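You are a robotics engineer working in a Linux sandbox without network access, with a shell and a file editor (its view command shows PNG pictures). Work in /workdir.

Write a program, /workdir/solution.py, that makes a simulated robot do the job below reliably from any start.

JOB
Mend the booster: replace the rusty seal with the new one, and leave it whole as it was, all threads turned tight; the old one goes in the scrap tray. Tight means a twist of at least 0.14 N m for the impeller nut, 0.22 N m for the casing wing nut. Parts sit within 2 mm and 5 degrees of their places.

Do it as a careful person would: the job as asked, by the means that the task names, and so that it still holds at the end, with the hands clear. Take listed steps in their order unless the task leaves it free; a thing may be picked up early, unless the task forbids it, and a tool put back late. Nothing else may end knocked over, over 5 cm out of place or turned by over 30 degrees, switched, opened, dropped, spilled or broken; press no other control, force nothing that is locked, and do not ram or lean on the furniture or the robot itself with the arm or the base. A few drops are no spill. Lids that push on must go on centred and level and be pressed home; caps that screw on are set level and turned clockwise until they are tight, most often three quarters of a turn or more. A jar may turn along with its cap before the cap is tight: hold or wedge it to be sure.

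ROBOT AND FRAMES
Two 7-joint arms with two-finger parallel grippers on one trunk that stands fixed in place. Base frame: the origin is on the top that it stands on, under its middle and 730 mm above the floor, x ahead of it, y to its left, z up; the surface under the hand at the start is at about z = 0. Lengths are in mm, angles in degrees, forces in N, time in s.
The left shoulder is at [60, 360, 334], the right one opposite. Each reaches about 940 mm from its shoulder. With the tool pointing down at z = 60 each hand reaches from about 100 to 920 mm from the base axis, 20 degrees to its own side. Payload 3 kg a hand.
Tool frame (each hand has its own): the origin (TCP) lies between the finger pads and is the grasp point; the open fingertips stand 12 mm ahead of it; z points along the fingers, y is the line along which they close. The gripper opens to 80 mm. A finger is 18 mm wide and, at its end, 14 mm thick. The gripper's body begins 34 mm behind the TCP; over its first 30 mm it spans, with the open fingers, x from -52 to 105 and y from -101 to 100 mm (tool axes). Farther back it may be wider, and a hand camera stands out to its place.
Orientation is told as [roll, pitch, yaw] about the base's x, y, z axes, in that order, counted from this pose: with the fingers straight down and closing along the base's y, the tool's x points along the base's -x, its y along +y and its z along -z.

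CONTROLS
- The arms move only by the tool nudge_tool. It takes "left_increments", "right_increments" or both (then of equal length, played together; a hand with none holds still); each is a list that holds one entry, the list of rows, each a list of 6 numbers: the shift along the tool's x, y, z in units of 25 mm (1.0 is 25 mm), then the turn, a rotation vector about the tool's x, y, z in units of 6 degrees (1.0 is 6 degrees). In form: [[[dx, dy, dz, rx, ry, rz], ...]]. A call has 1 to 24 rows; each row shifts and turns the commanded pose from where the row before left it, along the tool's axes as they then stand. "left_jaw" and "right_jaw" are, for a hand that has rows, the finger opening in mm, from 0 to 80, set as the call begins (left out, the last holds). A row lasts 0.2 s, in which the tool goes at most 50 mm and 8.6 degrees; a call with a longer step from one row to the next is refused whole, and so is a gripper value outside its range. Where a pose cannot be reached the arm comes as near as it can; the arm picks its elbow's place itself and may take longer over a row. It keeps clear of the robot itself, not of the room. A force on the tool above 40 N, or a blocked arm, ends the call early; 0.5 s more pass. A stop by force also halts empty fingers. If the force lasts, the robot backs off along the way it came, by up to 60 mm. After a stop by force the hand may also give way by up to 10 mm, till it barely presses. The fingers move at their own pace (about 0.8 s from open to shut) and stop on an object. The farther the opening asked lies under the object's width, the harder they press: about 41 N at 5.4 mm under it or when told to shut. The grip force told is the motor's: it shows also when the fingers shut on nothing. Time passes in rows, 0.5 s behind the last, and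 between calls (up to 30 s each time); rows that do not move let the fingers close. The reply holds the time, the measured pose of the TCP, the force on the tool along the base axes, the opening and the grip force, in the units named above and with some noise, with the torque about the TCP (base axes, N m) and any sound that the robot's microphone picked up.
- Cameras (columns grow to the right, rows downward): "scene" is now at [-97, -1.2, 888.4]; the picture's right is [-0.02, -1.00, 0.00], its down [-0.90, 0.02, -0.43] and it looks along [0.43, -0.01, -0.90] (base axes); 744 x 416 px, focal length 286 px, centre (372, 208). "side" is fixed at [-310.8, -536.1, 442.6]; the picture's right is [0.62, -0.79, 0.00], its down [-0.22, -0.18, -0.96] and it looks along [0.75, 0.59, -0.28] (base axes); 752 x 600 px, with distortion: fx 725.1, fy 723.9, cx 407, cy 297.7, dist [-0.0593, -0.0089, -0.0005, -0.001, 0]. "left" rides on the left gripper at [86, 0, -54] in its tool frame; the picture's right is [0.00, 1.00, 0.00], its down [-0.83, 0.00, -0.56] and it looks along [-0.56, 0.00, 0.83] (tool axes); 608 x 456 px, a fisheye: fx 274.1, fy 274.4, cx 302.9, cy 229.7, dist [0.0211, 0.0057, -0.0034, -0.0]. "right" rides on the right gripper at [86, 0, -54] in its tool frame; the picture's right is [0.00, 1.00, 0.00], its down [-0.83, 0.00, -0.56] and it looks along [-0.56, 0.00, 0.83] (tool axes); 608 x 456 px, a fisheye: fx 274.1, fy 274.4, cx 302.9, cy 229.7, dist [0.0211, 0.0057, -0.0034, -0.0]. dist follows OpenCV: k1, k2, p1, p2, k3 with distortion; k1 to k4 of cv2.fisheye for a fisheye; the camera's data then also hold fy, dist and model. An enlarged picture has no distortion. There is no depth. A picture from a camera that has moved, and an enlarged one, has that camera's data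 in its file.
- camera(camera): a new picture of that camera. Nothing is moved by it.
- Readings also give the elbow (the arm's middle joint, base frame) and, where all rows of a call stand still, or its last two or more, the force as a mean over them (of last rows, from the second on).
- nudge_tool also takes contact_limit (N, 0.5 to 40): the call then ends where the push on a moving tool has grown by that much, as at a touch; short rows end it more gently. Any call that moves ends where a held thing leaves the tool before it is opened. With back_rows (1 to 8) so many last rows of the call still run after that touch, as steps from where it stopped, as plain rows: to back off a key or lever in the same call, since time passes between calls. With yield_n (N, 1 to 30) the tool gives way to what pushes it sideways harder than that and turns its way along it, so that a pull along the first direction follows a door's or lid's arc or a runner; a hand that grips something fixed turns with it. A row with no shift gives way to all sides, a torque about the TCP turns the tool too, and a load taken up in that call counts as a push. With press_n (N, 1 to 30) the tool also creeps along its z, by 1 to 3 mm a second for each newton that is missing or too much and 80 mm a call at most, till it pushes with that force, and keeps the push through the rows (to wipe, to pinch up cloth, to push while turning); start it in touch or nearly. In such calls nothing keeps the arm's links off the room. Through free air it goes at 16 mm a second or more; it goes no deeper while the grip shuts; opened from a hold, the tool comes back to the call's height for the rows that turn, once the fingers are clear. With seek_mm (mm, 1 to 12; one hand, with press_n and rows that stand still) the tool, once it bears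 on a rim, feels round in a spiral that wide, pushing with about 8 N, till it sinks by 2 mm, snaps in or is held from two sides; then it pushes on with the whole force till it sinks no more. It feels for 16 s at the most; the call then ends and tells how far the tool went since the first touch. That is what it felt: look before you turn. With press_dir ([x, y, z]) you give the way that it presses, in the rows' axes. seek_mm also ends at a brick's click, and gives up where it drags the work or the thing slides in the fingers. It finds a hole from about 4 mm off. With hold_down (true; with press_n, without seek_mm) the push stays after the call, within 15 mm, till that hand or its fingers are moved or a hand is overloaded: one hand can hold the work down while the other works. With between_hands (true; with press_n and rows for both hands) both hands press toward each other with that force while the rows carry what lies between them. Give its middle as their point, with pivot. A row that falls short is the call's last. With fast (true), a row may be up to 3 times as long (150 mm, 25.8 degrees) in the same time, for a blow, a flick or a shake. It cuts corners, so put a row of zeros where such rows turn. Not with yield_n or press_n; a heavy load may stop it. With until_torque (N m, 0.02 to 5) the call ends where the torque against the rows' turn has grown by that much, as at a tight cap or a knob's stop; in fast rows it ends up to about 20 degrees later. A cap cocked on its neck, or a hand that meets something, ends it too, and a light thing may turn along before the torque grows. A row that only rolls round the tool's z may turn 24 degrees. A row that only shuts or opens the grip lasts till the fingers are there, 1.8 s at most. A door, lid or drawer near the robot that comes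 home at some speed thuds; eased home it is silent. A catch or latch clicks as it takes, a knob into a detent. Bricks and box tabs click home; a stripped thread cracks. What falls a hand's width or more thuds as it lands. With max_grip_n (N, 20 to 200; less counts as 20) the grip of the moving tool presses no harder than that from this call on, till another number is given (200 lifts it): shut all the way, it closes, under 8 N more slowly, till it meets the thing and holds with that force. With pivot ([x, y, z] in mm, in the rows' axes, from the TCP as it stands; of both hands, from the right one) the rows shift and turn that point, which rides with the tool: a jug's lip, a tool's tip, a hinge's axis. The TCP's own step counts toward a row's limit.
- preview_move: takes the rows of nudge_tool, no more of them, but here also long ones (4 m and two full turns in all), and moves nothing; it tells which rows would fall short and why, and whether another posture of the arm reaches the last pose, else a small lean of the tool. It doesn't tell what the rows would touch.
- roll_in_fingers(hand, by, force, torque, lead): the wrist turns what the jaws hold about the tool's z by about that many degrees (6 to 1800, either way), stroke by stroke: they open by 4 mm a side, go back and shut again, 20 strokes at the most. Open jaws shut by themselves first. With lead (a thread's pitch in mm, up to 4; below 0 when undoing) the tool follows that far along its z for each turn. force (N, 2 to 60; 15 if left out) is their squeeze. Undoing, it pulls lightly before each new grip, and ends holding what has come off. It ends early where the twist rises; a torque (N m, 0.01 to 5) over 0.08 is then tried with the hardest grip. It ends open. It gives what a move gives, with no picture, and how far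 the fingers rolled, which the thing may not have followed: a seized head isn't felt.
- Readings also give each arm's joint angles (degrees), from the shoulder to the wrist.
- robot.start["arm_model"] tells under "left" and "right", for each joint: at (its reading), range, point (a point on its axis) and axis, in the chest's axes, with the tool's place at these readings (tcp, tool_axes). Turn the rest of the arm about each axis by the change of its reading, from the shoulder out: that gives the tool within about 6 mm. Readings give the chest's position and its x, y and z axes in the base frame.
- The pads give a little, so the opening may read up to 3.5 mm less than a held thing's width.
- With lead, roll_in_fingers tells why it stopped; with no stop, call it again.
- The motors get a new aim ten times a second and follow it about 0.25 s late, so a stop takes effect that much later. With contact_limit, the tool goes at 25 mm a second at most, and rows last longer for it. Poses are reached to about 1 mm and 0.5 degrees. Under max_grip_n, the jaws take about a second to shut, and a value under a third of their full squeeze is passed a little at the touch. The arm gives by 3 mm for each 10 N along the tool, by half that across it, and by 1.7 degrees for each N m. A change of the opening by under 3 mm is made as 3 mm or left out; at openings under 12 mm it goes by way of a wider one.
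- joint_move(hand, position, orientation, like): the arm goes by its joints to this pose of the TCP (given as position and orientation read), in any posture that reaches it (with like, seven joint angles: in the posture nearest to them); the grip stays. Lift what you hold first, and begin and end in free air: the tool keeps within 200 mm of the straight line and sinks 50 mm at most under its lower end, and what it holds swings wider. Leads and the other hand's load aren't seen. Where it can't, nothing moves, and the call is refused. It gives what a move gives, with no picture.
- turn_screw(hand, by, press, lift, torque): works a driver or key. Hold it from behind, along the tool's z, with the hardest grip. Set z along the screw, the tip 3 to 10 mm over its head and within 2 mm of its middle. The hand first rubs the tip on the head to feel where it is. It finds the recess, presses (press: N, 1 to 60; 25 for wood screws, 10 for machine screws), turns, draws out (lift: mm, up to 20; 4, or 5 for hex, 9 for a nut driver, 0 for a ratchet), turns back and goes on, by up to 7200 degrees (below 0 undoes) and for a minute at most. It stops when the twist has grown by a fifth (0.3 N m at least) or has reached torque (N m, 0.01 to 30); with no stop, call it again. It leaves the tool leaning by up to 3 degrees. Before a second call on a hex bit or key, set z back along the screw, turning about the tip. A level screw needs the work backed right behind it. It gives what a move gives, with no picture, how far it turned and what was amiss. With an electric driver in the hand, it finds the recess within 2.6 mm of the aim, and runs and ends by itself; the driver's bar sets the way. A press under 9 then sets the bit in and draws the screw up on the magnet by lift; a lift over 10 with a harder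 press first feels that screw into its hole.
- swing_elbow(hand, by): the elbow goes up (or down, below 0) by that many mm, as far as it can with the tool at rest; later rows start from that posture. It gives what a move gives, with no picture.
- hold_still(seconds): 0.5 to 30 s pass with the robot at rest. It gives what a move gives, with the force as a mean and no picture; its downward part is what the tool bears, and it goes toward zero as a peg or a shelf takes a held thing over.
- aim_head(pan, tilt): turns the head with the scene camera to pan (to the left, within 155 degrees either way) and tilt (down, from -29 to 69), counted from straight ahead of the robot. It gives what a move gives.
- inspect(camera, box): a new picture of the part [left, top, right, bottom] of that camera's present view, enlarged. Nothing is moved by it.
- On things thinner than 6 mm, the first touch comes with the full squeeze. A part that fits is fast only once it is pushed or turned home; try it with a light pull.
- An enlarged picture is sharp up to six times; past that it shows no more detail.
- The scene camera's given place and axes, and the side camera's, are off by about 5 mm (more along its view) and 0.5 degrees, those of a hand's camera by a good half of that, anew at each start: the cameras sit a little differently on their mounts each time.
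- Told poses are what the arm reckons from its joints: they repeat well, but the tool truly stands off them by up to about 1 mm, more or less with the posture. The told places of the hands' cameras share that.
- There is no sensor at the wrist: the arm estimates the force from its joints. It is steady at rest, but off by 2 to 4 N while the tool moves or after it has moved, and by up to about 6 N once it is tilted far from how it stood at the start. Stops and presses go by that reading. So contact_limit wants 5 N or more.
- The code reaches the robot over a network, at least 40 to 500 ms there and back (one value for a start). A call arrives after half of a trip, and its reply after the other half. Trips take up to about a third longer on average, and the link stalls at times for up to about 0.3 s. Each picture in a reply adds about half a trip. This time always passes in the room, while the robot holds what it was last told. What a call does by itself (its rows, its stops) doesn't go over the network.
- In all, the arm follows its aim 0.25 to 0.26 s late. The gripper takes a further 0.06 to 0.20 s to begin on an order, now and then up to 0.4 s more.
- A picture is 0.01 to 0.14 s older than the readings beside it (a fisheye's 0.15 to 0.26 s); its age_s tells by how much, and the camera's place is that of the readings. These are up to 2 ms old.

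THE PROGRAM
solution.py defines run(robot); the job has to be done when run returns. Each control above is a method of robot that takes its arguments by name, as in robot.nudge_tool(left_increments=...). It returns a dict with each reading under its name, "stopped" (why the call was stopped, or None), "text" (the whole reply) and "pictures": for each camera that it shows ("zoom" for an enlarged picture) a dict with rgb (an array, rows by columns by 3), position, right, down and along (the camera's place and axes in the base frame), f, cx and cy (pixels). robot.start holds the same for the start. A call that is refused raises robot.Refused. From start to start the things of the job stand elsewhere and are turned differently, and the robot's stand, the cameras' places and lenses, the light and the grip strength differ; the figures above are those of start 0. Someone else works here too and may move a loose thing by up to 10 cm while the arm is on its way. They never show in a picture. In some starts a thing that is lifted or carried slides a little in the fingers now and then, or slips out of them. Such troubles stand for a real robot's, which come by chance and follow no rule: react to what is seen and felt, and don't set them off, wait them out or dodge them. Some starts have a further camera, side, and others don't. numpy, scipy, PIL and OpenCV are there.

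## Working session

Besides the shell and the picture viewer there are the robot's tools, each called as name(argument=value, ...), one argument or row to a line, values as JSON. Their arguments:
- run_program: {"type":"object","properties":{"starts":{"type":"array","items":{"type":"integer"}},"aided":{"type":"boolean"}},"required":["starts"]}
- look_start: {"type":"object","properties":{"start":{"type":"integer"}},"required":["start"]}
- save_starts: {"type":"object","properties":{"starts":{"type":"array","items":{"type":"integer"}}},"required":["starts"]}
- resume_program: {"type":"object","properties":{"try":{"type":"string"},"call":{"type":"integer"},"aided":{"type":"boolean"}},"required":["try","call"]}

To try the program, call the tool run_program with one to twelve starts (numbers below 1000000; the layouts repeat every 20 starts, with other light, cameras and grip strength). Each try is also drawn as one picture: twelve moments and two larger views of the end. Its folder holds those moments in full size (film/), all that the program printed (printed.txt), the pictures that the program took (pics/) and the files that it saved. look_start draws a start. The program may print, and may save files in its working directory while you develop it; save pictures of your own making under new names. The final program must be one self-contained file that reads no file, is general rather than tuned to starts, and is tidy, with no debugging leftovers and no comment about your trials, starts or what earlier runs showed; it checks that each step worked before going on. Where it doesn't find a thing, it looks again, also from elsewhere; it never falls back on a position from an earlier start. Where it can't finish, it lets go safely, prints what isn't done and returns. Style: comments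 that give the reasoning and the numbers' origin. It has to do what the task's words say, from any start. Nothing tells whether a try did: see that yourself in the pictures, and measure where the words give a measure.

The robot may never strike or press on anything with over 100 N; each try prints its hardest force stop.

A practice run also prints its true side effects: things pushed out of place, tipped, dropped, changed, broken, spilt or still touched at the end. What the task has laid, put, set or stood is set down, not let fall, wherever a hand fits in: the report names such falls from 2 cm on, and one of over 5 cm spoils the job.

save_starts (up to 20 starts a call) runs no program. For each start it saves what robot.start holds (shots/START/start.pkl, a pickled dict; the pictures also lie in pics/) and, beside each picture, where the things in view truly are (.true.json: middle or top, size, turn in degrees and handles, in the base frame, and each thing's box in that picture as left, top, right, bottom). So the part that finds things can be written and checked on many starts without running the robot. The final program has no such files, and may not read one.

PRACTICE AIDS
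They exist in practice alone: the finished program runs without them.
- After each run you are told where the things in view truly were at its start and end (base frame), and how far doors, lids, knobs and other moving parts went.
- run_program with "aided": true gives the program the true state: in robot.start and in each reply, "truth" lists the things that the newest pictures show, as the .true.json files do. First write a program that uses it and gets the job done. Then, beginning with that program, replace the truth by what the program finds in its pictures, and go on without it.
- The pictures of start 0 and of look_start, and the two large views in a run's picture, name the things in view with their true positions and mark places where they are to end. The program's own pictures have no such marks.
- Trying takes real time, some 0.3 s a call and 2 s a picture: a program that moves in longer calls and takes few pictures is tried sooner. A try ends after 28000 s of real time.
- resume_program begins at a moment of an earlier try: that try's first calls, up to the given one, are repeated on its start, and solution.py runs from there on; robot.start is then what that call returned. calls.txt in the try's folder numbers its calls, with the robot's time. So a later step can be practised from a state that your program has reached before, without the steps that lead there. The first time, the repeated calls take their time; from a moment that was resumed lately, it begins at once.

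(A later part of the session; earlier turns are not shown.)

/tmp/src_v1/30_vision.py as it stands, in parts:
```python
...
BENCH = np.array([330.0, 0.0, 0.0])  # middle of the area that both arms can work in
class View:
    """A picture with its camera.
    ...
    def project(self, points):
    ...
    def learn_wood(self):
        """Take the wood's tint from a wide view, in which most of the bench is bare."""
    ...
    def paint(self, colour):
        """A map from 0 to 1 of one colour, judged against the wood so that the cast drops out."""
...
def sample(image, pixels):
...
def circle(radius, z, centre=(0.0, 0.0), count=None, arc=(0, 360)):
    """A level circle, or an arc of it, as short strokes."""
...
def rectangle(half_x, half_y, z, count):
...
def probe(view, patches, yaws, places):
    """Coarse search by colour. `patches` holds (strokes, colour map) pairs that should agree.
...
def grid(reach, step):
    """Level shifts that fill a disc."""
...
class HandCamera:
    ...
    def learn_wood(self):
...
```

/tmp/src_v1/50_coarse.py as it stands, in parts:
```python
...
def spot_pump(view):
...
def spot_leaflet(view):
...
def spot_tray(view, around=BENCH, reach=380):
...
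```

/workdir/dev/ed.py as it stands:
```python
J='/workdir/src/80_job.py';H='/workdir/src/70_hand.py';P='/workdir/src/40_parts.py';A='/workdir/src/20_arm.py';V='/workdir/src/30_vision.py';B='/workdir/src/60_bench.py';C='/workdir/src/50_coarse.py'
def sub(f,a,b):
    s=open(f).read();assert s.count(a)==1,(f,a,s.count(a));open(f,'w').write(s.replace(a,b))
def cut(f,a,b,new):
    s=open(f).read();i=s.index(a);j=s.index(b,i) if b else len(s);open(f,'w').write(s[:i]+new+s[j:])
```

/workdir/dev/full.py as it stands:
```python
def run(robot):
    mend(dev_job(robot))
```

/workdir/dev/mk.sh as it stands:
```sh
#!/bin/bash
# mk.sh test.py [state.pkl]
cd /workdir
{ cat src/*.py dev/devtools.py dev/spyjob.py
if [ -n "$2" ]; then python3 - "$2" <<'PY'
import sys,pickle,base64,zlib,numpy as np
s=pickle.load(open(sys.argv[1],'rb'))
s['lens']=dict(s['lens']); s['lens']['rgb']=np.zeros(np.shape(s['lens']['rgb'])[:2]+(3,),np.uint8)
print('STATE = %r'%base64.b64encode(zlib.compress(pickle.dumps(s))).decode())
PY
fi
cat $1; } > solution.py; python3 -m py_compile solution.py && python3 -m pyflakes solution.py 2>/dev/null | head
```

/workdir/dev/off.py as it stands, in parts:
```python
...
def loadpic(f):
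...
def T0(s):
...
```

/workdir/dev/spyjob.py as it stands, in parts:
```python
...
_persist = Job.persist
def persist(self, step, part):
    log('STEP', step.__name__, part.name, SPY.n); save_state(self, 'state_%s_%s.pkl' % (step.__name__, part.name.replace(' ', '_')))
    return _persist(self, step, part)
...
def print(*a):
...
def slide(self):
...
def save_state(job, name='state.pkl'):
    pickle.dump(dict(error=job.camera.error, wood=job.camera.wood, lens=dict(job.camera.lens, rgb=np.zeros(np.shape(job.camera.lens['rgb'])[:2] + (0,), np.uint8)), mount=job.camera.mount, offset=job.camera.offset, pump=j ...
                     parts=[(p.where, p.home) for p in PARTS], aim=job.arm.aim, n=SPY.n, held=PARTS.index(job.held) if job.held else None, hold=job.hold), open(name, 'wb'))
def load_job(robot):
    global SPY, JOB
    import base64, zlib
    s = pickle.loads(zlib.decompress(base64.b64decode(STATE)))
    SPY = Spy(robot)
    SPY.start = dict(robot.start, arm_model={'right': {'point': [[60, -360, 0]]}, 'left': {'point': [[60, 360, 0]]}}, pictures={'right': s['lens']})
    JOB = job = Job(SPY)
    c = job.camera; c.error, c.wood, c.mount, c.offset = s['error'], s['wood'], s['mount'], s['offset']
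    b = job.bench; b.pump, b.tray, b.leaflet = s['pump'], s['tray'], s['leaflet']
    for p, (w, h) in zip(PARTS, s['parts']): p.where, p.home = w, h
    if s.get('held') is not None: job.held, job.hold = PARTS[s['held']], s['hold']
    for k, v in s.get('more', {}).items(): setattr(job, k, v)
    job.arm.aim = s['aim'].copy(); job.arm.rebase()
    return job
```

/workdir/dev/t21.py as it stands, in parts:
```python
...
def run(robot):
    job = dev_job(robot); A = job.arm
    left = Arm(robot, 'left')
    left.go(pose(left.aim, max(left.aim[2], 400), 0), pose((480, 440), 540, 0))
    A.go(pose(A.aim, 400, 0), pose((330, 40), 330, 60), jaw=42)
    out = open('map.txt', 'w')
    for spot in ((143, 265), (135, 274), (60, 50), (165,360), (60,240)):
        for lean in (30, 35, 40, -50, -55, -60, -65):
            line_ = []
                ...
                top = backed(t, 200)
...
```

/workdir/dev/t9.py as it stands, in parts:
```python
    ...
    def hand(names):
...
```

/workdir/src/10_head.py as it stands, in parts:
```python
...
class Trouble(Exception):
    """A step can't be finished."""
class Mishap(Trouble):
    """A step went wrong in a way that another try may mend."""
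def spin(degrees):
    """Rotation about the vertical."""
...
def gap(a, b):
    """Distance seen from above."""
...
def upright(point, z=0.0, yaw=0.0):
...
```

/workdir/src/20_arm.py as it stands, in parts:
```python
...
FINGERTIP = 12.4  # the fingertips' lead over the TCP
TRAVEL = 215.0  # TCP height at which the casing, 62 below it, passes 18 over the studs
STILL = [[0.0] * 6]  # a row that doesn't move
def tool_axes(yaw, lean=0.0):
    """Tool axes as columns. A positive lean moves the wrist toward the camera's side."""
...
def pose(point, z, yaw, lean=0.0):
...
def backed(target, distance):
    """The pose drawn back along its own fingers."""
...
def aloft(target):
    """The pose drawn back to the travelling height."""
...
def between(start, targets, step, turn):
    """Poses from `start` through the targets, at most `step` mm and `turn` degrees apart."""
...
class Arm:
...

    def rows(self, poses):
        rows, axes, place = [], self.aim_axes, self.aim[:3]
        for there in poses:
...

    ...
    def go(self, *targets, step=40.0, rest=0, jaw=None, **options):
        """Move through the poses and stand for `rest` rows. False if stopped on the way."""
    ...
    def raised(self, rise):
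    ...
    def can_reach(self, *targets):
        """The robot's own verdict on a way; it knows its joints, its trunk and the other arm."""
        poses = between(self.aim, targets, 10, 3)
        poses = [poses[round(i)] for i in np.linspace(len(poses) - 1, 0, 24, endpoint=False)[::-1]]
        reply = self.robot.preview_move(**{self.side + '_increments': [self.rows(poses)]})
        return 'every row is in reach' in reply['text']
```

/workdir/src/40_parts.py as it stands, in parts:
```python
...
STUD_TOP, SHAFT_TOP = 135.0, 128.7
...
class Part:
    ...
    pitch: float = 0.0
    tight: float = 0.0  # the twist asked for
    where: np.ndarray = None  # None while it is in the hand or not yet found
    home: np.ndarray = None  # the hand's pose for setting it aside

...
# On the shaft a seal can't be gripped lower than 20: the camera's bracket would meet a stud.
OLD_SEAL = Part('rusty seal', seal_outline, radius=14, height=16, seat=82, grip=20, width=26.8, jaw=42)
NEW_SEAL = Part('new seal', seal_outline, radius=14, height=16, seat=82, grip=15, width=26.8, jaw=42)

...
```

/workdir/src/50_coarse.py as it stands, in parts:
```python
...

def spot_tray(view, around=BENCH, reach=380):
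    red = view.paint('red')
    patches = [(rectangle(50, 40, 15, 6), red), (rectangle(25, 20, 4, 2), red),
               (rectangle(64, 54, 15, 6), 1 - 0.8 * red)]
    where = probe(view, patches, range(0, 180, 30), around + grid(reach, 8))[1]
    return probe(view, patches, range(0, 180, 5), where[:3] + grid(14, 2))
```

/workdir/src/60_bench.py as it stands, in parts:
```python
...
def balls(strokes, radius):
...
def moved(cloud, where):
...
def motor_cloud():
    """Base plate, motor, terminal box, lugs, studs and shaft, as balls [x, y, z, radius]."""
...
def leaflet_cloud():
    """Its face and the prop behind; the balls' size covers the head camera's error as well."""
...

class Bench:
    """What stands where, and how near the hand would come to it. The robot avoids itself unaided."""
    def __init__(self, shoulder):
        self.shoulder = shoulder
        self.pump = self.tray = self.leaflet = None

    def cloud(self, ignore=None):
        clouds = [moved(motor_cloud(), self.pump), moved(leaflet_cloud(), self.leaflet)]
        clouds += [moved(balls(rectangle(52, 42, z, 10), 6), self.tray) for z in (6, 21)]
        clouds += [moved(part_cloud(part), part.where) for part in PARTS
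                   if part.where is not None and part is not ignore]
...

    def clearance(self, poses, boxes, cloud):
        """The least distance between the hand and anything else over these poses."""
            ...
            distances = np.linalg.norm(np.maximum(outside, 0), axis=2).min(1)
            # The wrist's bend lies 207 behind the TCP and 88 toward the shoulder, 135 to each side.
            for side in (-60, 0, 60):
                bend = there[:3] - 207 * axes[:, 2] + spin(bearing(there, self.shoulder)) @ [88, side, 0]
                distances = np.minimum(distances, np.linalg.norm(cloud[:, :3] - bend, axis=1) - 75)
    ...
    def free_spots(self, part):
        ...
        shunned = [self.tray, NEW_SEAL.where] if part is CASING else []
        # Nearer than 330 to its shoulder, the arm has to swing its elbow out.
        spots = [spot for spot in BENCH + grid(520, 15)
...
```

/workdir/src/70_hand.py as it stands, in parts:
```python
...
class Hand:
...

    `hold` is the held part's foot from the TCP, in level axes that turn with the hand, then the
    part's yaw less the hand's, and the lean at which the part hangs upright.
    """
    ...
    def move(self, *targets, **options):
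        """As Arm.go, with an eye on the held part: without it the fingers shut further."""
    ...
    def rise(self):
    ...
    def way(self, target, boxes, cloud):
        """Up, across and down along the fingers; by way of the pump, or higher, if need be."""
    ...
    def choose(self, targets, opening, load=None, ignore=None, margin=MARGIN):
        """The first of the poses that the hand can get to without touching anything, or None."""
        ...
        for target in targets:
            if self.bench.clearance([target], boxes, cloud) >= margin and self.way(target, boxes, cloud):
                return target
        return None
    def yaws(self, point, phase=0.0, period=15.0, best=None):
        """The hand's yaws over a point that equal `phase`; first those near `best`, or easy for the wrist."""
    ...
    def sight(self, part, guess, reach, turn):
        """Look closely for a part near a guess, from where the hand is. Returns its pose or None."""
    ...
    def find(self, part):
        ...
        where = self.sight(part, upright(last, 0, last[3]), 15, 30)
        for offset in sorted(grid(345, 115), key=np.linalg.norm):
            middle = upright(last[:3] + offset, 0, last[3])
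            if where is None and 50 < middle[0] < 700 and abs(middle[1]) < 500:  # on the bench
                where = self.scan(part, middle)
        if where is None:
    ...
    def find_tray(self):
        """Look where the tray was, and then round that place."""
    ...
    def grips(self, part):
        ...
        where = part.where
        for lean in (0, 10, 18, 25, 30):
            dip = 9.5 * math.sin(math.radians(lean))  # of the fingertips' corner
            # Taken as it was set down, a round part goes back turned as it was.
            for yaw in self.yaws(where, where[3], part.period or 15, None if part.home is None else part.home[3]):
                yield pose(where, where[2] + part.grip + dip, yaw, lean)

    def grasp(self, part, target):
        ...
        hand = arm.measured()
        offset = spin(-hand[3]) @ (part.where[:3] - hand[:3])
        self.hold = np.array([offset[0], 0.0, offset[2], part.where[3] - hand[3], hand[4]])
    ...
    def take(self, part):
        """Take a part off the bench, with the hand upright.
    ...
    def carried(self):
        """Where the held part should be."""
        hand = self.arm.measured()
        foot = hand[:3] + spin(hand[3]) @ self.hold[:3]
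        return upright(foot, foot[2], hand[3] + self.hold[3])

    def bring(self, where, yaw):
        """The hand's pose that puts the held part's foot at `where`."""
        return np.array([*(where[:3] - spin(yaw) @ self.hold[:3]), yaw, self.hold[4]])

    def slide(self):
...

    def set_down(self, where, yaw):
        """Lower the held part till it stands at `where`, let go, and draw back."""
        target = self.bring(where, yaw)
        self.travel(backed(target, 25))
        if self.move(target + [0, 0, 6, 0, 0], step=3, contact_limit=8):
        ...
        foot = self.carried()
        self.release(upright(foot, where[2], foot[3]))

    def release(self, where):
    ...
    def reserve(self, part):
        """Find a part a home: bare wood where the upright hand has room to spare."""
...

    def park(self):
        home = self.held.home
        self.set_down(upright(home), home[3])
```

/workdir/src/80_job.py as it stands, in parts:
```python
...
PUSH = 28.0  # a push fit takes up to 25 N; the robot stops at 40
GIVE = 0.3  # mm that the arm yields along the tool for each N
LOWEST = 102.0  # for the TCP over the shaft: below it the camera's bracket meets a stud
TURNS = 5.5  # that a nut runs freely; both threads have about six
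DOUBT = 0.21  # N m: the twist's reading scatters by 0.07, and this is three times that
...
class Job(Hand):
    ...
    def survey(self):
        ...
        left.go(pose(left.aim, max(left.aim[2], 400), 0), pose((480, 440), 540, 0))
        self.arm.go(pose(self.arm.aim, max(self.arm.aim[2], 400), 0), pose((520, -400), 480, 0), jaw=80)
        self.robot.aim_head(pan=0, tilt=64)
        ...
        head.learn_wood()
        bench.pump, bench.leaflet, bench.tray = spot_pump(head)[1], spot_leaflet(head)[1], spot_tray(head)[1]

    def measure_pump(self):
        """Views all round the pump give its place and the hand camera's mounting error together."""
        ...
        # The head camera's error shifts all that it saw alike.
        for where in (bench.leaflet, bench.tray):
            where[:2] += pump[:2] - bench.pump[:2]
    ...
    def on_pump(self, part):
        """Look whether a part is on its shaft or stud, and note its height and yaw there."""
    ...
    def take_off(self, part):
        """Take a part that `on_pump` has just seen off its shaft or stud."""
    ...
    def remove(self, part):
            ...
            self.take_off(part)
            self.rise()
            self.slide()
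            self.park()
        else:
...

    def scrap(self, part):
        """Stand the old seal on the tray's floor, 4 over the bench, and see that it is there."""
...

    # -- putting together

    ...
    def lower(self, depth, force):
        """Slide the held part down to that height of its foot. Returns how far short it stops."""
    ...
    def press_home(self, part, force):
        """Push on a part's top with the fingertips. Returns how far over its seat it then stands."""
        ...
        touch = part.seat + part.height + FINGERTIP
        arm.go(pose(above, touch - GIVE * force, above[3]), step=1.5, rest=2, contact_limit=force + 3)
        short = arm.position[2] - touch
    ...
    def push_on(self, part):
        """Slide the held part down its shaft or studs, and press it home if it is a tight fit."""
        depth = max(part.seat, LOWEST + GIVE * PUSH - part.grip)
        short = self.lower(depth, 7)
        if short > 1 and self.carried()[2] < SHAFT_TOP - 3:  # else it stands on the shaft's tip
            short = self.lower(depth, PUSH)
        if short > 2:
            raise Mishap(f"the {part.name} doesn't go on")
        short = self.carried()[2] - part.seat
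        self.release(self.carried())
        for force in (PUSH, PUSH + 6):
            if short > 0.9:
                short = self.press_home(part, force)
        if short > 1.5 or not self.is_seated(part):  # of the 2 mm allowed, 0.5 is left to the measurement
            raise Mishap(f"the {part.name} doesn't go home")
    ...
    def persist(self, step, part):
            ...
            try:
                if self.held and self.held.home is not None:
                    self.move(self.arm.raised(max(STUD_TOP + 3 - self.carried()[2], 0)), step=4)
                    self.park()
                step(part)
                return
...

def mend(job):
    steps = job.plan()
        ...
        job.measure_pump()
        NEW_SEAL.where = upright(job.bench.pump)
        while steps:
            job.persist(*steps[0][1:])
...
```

View /tmp/m1.png

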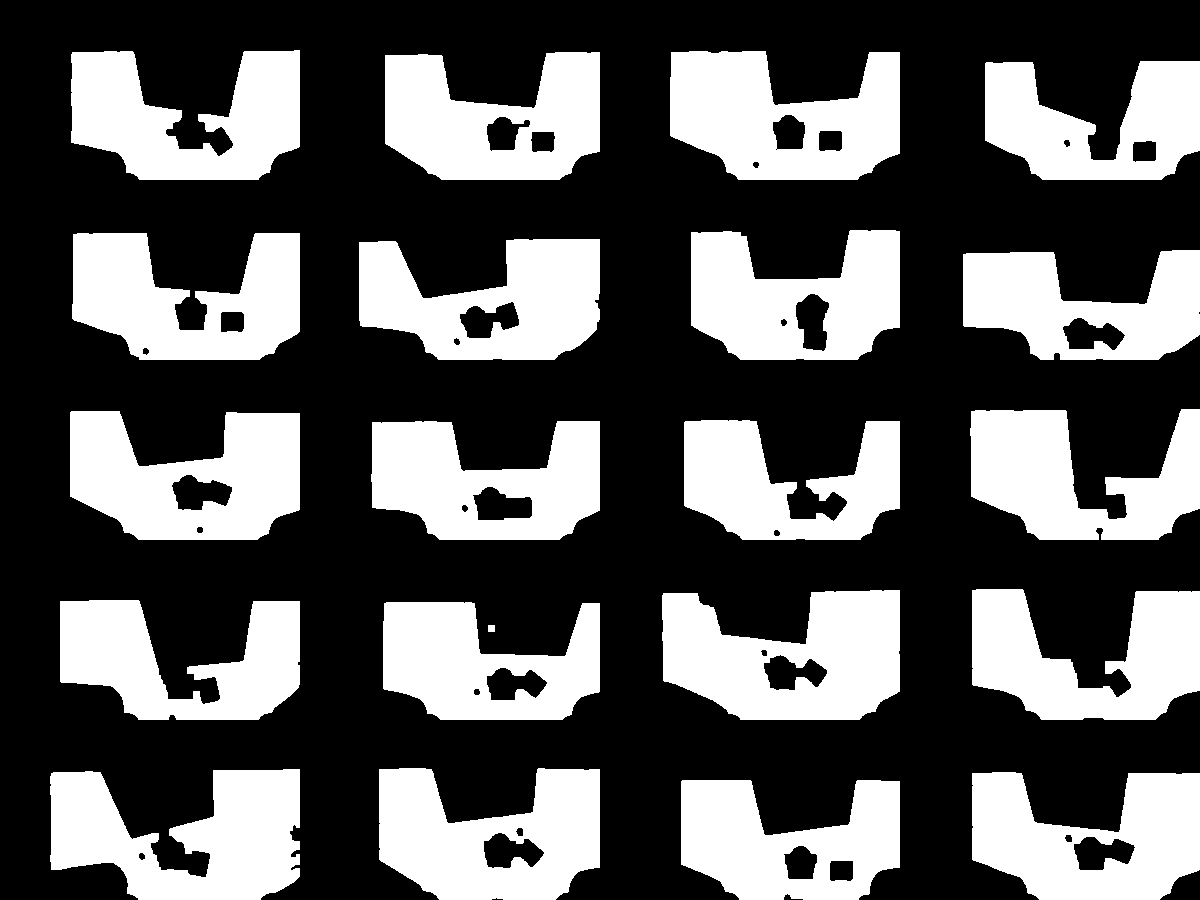

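```bash
cd /workdir && cp -r src /tmp/src_v2 && cat > /tmp/e.py <<'E'
import sys; sys.path.insert(0,'/workdir/dev')
from ed import *
# ---- coarse
cut(C,"def spot_tray(",None,'''def spot_tray(view, around=BENCH, reach=380):
    """A red patch of about its size first, then its rim, which is 4.5 wide round a floor of 100 x 80."""
    red = view.paint('red')
    patches = [(rectangle(50, 40, 15, 6), red), (rectangle(25, 20, 4, 2), red),
               (rectangle(64, 54, 15, 6), 1 - 0.8 * red)]
    where = probe(view, patches, range(0, 180, 15), around + grid(reach, 8))[1]
    patches = [(rectangle(52.5, 42.5, 25, 12), red), (rectangle(58, 48, 25, 12), 1 - 0.8 * red)]
    return probe(view, patches, where[3] + np.arange(-30, 31, 2), where[:3] + grid(14, 1))


def spot_seal(view):
    """Only a first guess: a grey dot of its size with wood all round."""
    return probe(view, [(circle(9, 12), view.paint('grey')), (circle(23, 8), view.paint('wood'))],
                 [0], BENCH + grid(380, 3))


def spot_walls(view):
    """The x and y at which the bench ends, ahead and on the left: where no 50 mm of wood are seen."""
    x, y = np.meshgrid(np.arange(100, 1000, 5.0), np.arange(-500, 1000, 5.0))
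    wood = sample(view.paint('wood'), view.project(np.dstack([x, y, 0 * x]))) > 0.5
    wood = cv2.morphologyEx(wood.astype(np.uint8), cv2.MORPH_OPEN, np.ones((10, 10), np.uint8)) > 0
    return np.array([x[wood].max(), y[wood].max()])

''')
# ---- bench
sub(B,"        self.pump = self.tray = self.leaflet = None\n","        self.pump = self.tray = self.leaflet = self.walls = None\n")
sub(B,"""        clouds = [moved(motor_cloud(), self.pump), moved(leaflet_cloud(), self.leaflet)]
        clouds += [moved(balls(rectangle(52, 42, z, 10), 6), self.tray) for z in (6, 21)]
""","""        clouds = [moved(motor_cloud(), self.pump), moved(leaflet_cloud(), self.leaflet), wall_cloud(*self.walls)]
        clouds += [moved(balls(rectangle(52.5, 42.5, z, 18), 3.5), self.tray) for z in (10, 22.5)]
""")
sub(B,"class Bench:",'''def wall_cloud(ahead, left):
    """Balls so large that they are flat, set 25 nearer for the head camera's error."""
    return np.array([[ahead + 1e5, 0, 0, 1e5 + 25], [0, left + 1e5, 0, 1e5 + 25]])


class Bench:''')
sub(B,'''    def clearance(self''','''    def holds(self, point):
        """True for the part of the bench that belongs to this job; other work lies farther off."""
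        return point[0] > 40 and (point[:2] < self.walls).all() and gap(point, self.pump) < 490

    def clearance(self''')
cut(B,"        # Nearer than 330 to its shoulder","        handy =",'''        spots = [spot for spot in BENCH + grid(600, 15)
                 if self.holds(spot) and spot[0] > 140 and 330 < gap(spot, self.shoulder) < 760
                 and (np.linalg.norm(cloud[:, :2] - spot[:2], axis=1) - cloud[:, 3]).min() > part.radius + 35
                 and all(where is None or gap(spot, where) > 170 for where in shunned)]
''')
sub(B,"bend = there[:3] - 207 * axes[:, 2]","bend = there[:3] - WRIST * axes[:, 2]")
sub(B,"# The wrist's bend lies 207 behind the TCP and 88 toward","# The wrist's bend lies 88 toward")
# ---- arm
sub(A,"TRAVEL = 215.0","WRIST = 207.0  # behind the TCP\nFOLDED = 305.0  # with the wrist nearer to its shoulder, seen from above, the elbow swings out and down\nTRAVEL = 215.0")
sub(A,'''        poses = between(self.aim, targets, 10, 3)
''','''        poses = between(self.aim, targets, 10, 3)
        now, *spans = (gap(backed(there, WRIST), self.shoulder) for there in [self.aim, *poses])
        if min(spans) < min(FOLDED, now - 1):
            return False
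''')
# ---- hand
sub(H,"""    `hold` is the held part's foot from the TCP, in level axes that turn with the hand, then the
    part's yaw less the hand's, and the lean at which the part hangs upright.""","""    `hold` is the held part's foot in the tool's axes, then the part's yaw less the hand's, and the
    lean at which the part hangs upright.""")
sub(H,"""        for offset in sorted(grid(345, 115), key=np.linalg.norm):
            middle = upright(last[:3] + offset, 0, last[3])
            if where is None and 50 < middle[0] < 700 and abs(middle[1]) < 500:  # on the bench
""","""        for offset in sorted(grid(690, 115), key=np.linalg.norm):
            middle = upright(last[:3] + offset, 0, last[3])
            if where is None and self.bench.holds(middle):
""")
sub(H,"""        for lean in (0, 10, 18, 25, 30):
            dip = 9.5 * math.sin(math.radians(lean))  # of the fingertips' corner
""","""        for lean in (0, 12, 24, 35, 40):
            # The fingertips' corner dips, and so does the camera's, at (105, -57) in the tool's axes.
            sin, cos = math.sin(math.radians(lean)), math.cos(math.radians(lean))
            height = max(part.grip + 9.5 * sin, 105 * sin - 57 * cos + 3)
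""")
sub(H,"where[2] + part.grip + dip, yaw, lean)","where[2] + height, yaw, lean)")
sub(H,"offset = spin(-hand[3]) @ (part.where[:3] - hand[:3])","offset = (part.where[:3] - hand[:3]) @ tool_axes(*hand[3:])")
sub(H,"foot = hand[:3] + spin(hand[3]) @ self.hold[:3]","foot = hand[:3] + tool_axes(*hand[3:]) @ self.hold[:3]")
sub(H,'''    def bring(self, where, yaw):
        """The hand's pose that puts the held part's foot at `where`."""
        return np.array([*(where[:3] - spin(yaw) @ self.hold[:3]), yaw, self.hold[4]])
''','''    def bring(self, where, yaw, tilt=0.0):
        """The hand's pose that puts the held part's foot at `where`."""
        lean = self.hold[4] + tilt
        return np.array([*(where[:3] - tool_axes(yaw, lean) @ self.hold[:3]), yaw, lean])
''')
sub(H,'''    def set_down(self, where, yaw):
        """Lower the held part till it stands at `where`, let go, and draw back."""
        target = self.bring(where, yaw)
''','''    def set_down(self, target):
        """Lower the held part till it touches, with the hand near that pose; let go and draw back."""
''')
sub(H,"self.release(upright(foot, where[2], foot[3]))","self.release(upright(foot, 0, foot[3]))")
cut(H,"    def park(self):",None,'''    def park(self):
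        part = self.held
        if part.home is None:
            self.reserve(part)
        self.set_down(self.bring(upright(part.home), part.home[3]))

''')
# ---- job
sub(J,"pose((480, 440), 540, 0)","pose((450, 380), 540, 0)")
sub(J,"pose((520, -400), 480, 0)","pose((470, -400), 480, 0)")
sub(J,"""        bench.pump, bench.leaflet, bench.tray = spot_pump(head)[1], spot_leaflet(head)[1], spot_tray(head)[1]
""","""        bench.pump, bench.leaflet, bench.tray = spot_pump(head)[1], spot_leaflet(head)[1], spot_tray(head)[1]
        bench.walls, NEW_SEAL.where = spot_walls(head), spot_seal(head)[1]
""")
sub(J,"for where in (bench.leaflet, bench.tray):","for where in (bench.leaflet, bench.tray, NEW_SEAL.where):")
sub(J,"""        NEW_SEAL.where = upright(job.bench.pump)
""","""        job.find_tray()
""")
sub(J,"""            self.rise()
            self.slide()
""","")
cut(J,"    def scrap(self, part):","    # -- putting together",'''    def tray_poses(self, part):
        """Poses for setting a part on the tray's floor; close to the shoulder the hand has to lean."""
        tray = self.bench.tray
        for tilt in (0, 12, 20, 28):
            dip = part.radius * math.sin(math.radians(tilt))  # of its rim, from which it rocks upright
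            for shift in sorted(grid(30, 10), key=np.linalg.norm):
                spot = tray[:3] + spin(tray[3]) @ shift + [0, 0, TRAY_FLOOR + dip]
                yield from (self.bring(spot, yaw, tilt) for yaw in self.yaws(spot, tray[3]))

    def scrap(self, part):
        """Stand the old seal in the tray, and see that it is there."""
        if self.on_pump(part):
            self.take_off(part)
        else:
            self.take(part)
        self.find_tray()
        target = self.choose(self.tray_poses(part), part.jaw, load=part, margin=4)
        if target is None:
            raise Trouble('the hand has no room at the scrap tray')
        self.set_down(target)
        self.find_tray()
        where = self.sight(part, upright(self.bench.tray, TRAY_FLOOR), 42, 0)
        if where is None:
            raise Mishap(f"the {part.name} isn't to be seen in the tray")
        part.where = where

''')
sub(J,"TURNS = 5.5","TRAY_FLOOR = 4.0\nTURNS = 5.5")
cut(J,"        depth = max(part.seat, LOWEST","        if short > 1.5 or",'''        depth = max(part.seat, LOWEST + GIVE * PUSH - part.grip)
        if self.lower(depth, 7) > 1 and self.carried()[2] < SHAFT_TOP - 3:  # else it stands on the tip
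            self.lower(depth, PUSH)
        short = self.carried()[2] - part.seat
        if short > part.guided:
            raise Mishap(f"the {part.name} doesn't go on")
        self.release(self.carried())
        for force in (PUSH, PUSH + 4, PUSH + 8):
            if short > 0.9:
                short = self.press_home(part, force)
''')
sub(J,"contact_limit=force + 3)","contact_limit=force + 2)")
sub(P,"    tight: float = 0.0  # the twist asked for\n","    tight: float = 0.0  # the twist asked for\n    guided: float = 2.0  # from this far over its seat, it can be let go and pushed home\n")
sub(P,"grip=20, width=26.8, jaw=42)","grip=20, width=26.8, jaw=35)")
sub(P,"grip=15, width=26.8, jaw=42)","grip=15, width=26.8, jaw=42,\n                guided=28)")
sub(J,"""                if self.held and self.held.home is not None:
                    self.move(self.arm.raised(max(STUD_TOP + 3 - self.carried()[2], 0)), step=4)
                    self.park()
""","""                self.empty_hand()
""")
sub(J,"    def persist(self",'''    def empty_hand(self):
        if self.held:
            self.move(self.arm.raised(max(STUD_TOP + 3 - self.carried()[2], 0)), step=4)
            self.park()

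    def persist(self''')
cut(J,"        try:\n            if self.held and self.held.home","def mend(",'''        try:
            self.empty_hand()
        except Trouble as trouble:
            print(f'Not set aside: {trouble}.')
        if self.held:  # then on whatever lies under it
            self.arm.go(self.arm.raised(-self.carried()[2] - 3), step=3, contact_limit=8)
            if self.arm.stop != 'out of reach':
                self.release(self.carried())
        self.arm.go(aloft(self.arm.aim), pose(aloft(self.arm.aim), 330, self.arm.aim[3]))


''')
S='/workdir/dev/spyjob.py'
sub(S,"leaflet=job.bench.leaflet,","leaflet=job.bench.leaflet, walls=job.bench.walls,")
sub(S,"s['tray'], s['leaflet']","s['tray'], s['leaflet']; b.walls = s.get('walls', s['pump'][:2] + [438, 600])")
E
python3 /tmp/e.py && dev/mk.sh dev/full.py && cat > /tmp/a.py <<'E'
import sys; sys.path.insert(0,'/workdir/dev')
from off import *
import time,pickle
for s in range(20):
    v=View(loadpic(f'/workdir/shots/{s}/pics/000_scene.png')); v.learn_wood(); T=T0(s)
    sc,x=spot_seal(v); c=T['blue booster casing']['centre']; st=pickle.load(open(f'/workdir/shots/{s}/start.pkl','rb'))
    print(s,round(sc,2),x[:2]-T['new seal']['centre'][:2] if 'new seal' in T else x[:2],spot_walls(v)-[c[0]+11,c[1]],spot_walls(v),st['left_position'],st['right_position'])
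E
python3 /tmp/a.py
```

```text
0 0.96 [1. 4.] [445. 605.] [750. 645.] [549.9, 335.9, 356.5] [621.2, -272.5, 328.3]
1 0.98 [-5. -2.] [436. 585.] [740. 575.] [599.0, 108.6, 398.8] [469.0, -345.4, 415.4]
2 1.0 [2. 7.] [441. 610.] [745. 650.] [600.2, 264.6, 351.3] [499.6, -156.1, 381.2]
3 1.0 [ 0. -9.] [441. 585.] [695. 575.] [610.5, 248.5, 331.2] [613.7, -321.2, 394.8]
4 1.0 [-5. -1.] [431. 600.] [735. 640.] [604.4, 324.6, 385.8] [659.7, -159.4, 382.0]
5 1.0 [ 3. 10.] [451. 615.] [705. 705.] [536.0, 361.2, 375.7] [562.4, -14.1, 326.2]
6 1.0 [3. 3.] [446. 605.] [750. 545.] [612.3, 179.8, 412.5] [552.2, -379.9, 422.2]
7 1.0 [-2. -2.] [445. 595.] [650. 685.] [359.6, 376.0, 421.6] [485.4, 12.0, 407.3]
8 1.0 [-2.  7.] [441. 610.] [745. 650.] [606.5, 190.1, 428.3] [557.5, -236.6, 404.4]
9 1.0 [-1.  1.] [440. 600.] [695. 640.] [496.1, 317.0, 338.7] [607.3, -196.8, 348.2]
10 1.0 [ 4. -8.] [446. 590.] [700. 580.] [502.4, 128.7, 428.7] [524.4, -310.0, 366.3]
11 1.0 [3. 4.] [451. 605.] [755. 645.] [612.9, 255.8, 364.7] [618.1, -264.2, 364.3]
12 1.0 [0. 7.] [445. 610.] [700. 700.] [510.6, 418.3, 354.4] [602.5, -47.7, 360.9]
13 1.0 [-6. -7.] [436. 595.] [690. 585.] [482.2, 181.4, 402.7] [461.2, -262.4, 406.3]
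14 1.0 [-2. -1.] [446. 600.] [750. 690.] [439.8, 269.9, 330.1] [620.2, -162.7, 327.2]
15 1.0 [11.  4.] [451. 600.] [755. 640.] [474.8, 198.4, 347.0] [491.4, -201.5, 378.7]
16 1.0 [-1.  3.] [450. 605.] [755. 745.] [459.5, 490.3, 349.4] [567.7, -5.2, 434.9]
17 0.98 [12.  8.] [456. 615.] [760. 605.] [576.9, 118.2, 342.6] [456.6, -339.2, 401.1]
18 1.0 [2. 5.] [446. 605.] [700. 595.] [550.4, 175.1, 376.0] [467.0, -374.7, 379.8]
19 0.97 [-7.  1.] [435. 600.] [740. 640.] [605.5, 265.7, 397.4] [641.3, -270.0, 416.6]
```

```bash
cd /workdir && cat > /tmp/e.py <<'E'
import sys; sys.path.insert(0,'/workdir/dev')
from ed import *
sub(A,'''        now, *spans = (gap(backed(there, WRIST), self.shoulder) for there in [self.aim, *poses])
        if min(spans) < min(FOLDED, now - 1):
''','''        if min(map(self.span, poses)) < min(FOLDED, self.span(self.aim) - 1):
''')
sub(A,"    def rows(self, poses):",'''    def span(self, there):
        """From the shoulder to the wrist, seen from above."""
        return gap(backed(there, WRIST), self.shoulder)

    def rows(self, poses):''')
sub(H,"""            if self.bench.clearance([target], boxes, cloud) >= margin and self.way(target, boxes, cloud):
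""","""            if (self.arm.span(target) >= FOLDED and self.bench.clearance([target], boxes, cloud) >= margin
                    and self.way(target, boxes, cloud)):
""")
E
python3 /tmp/e.py && dev/mk.sh dev/full.py
```

```text
(no output)
```

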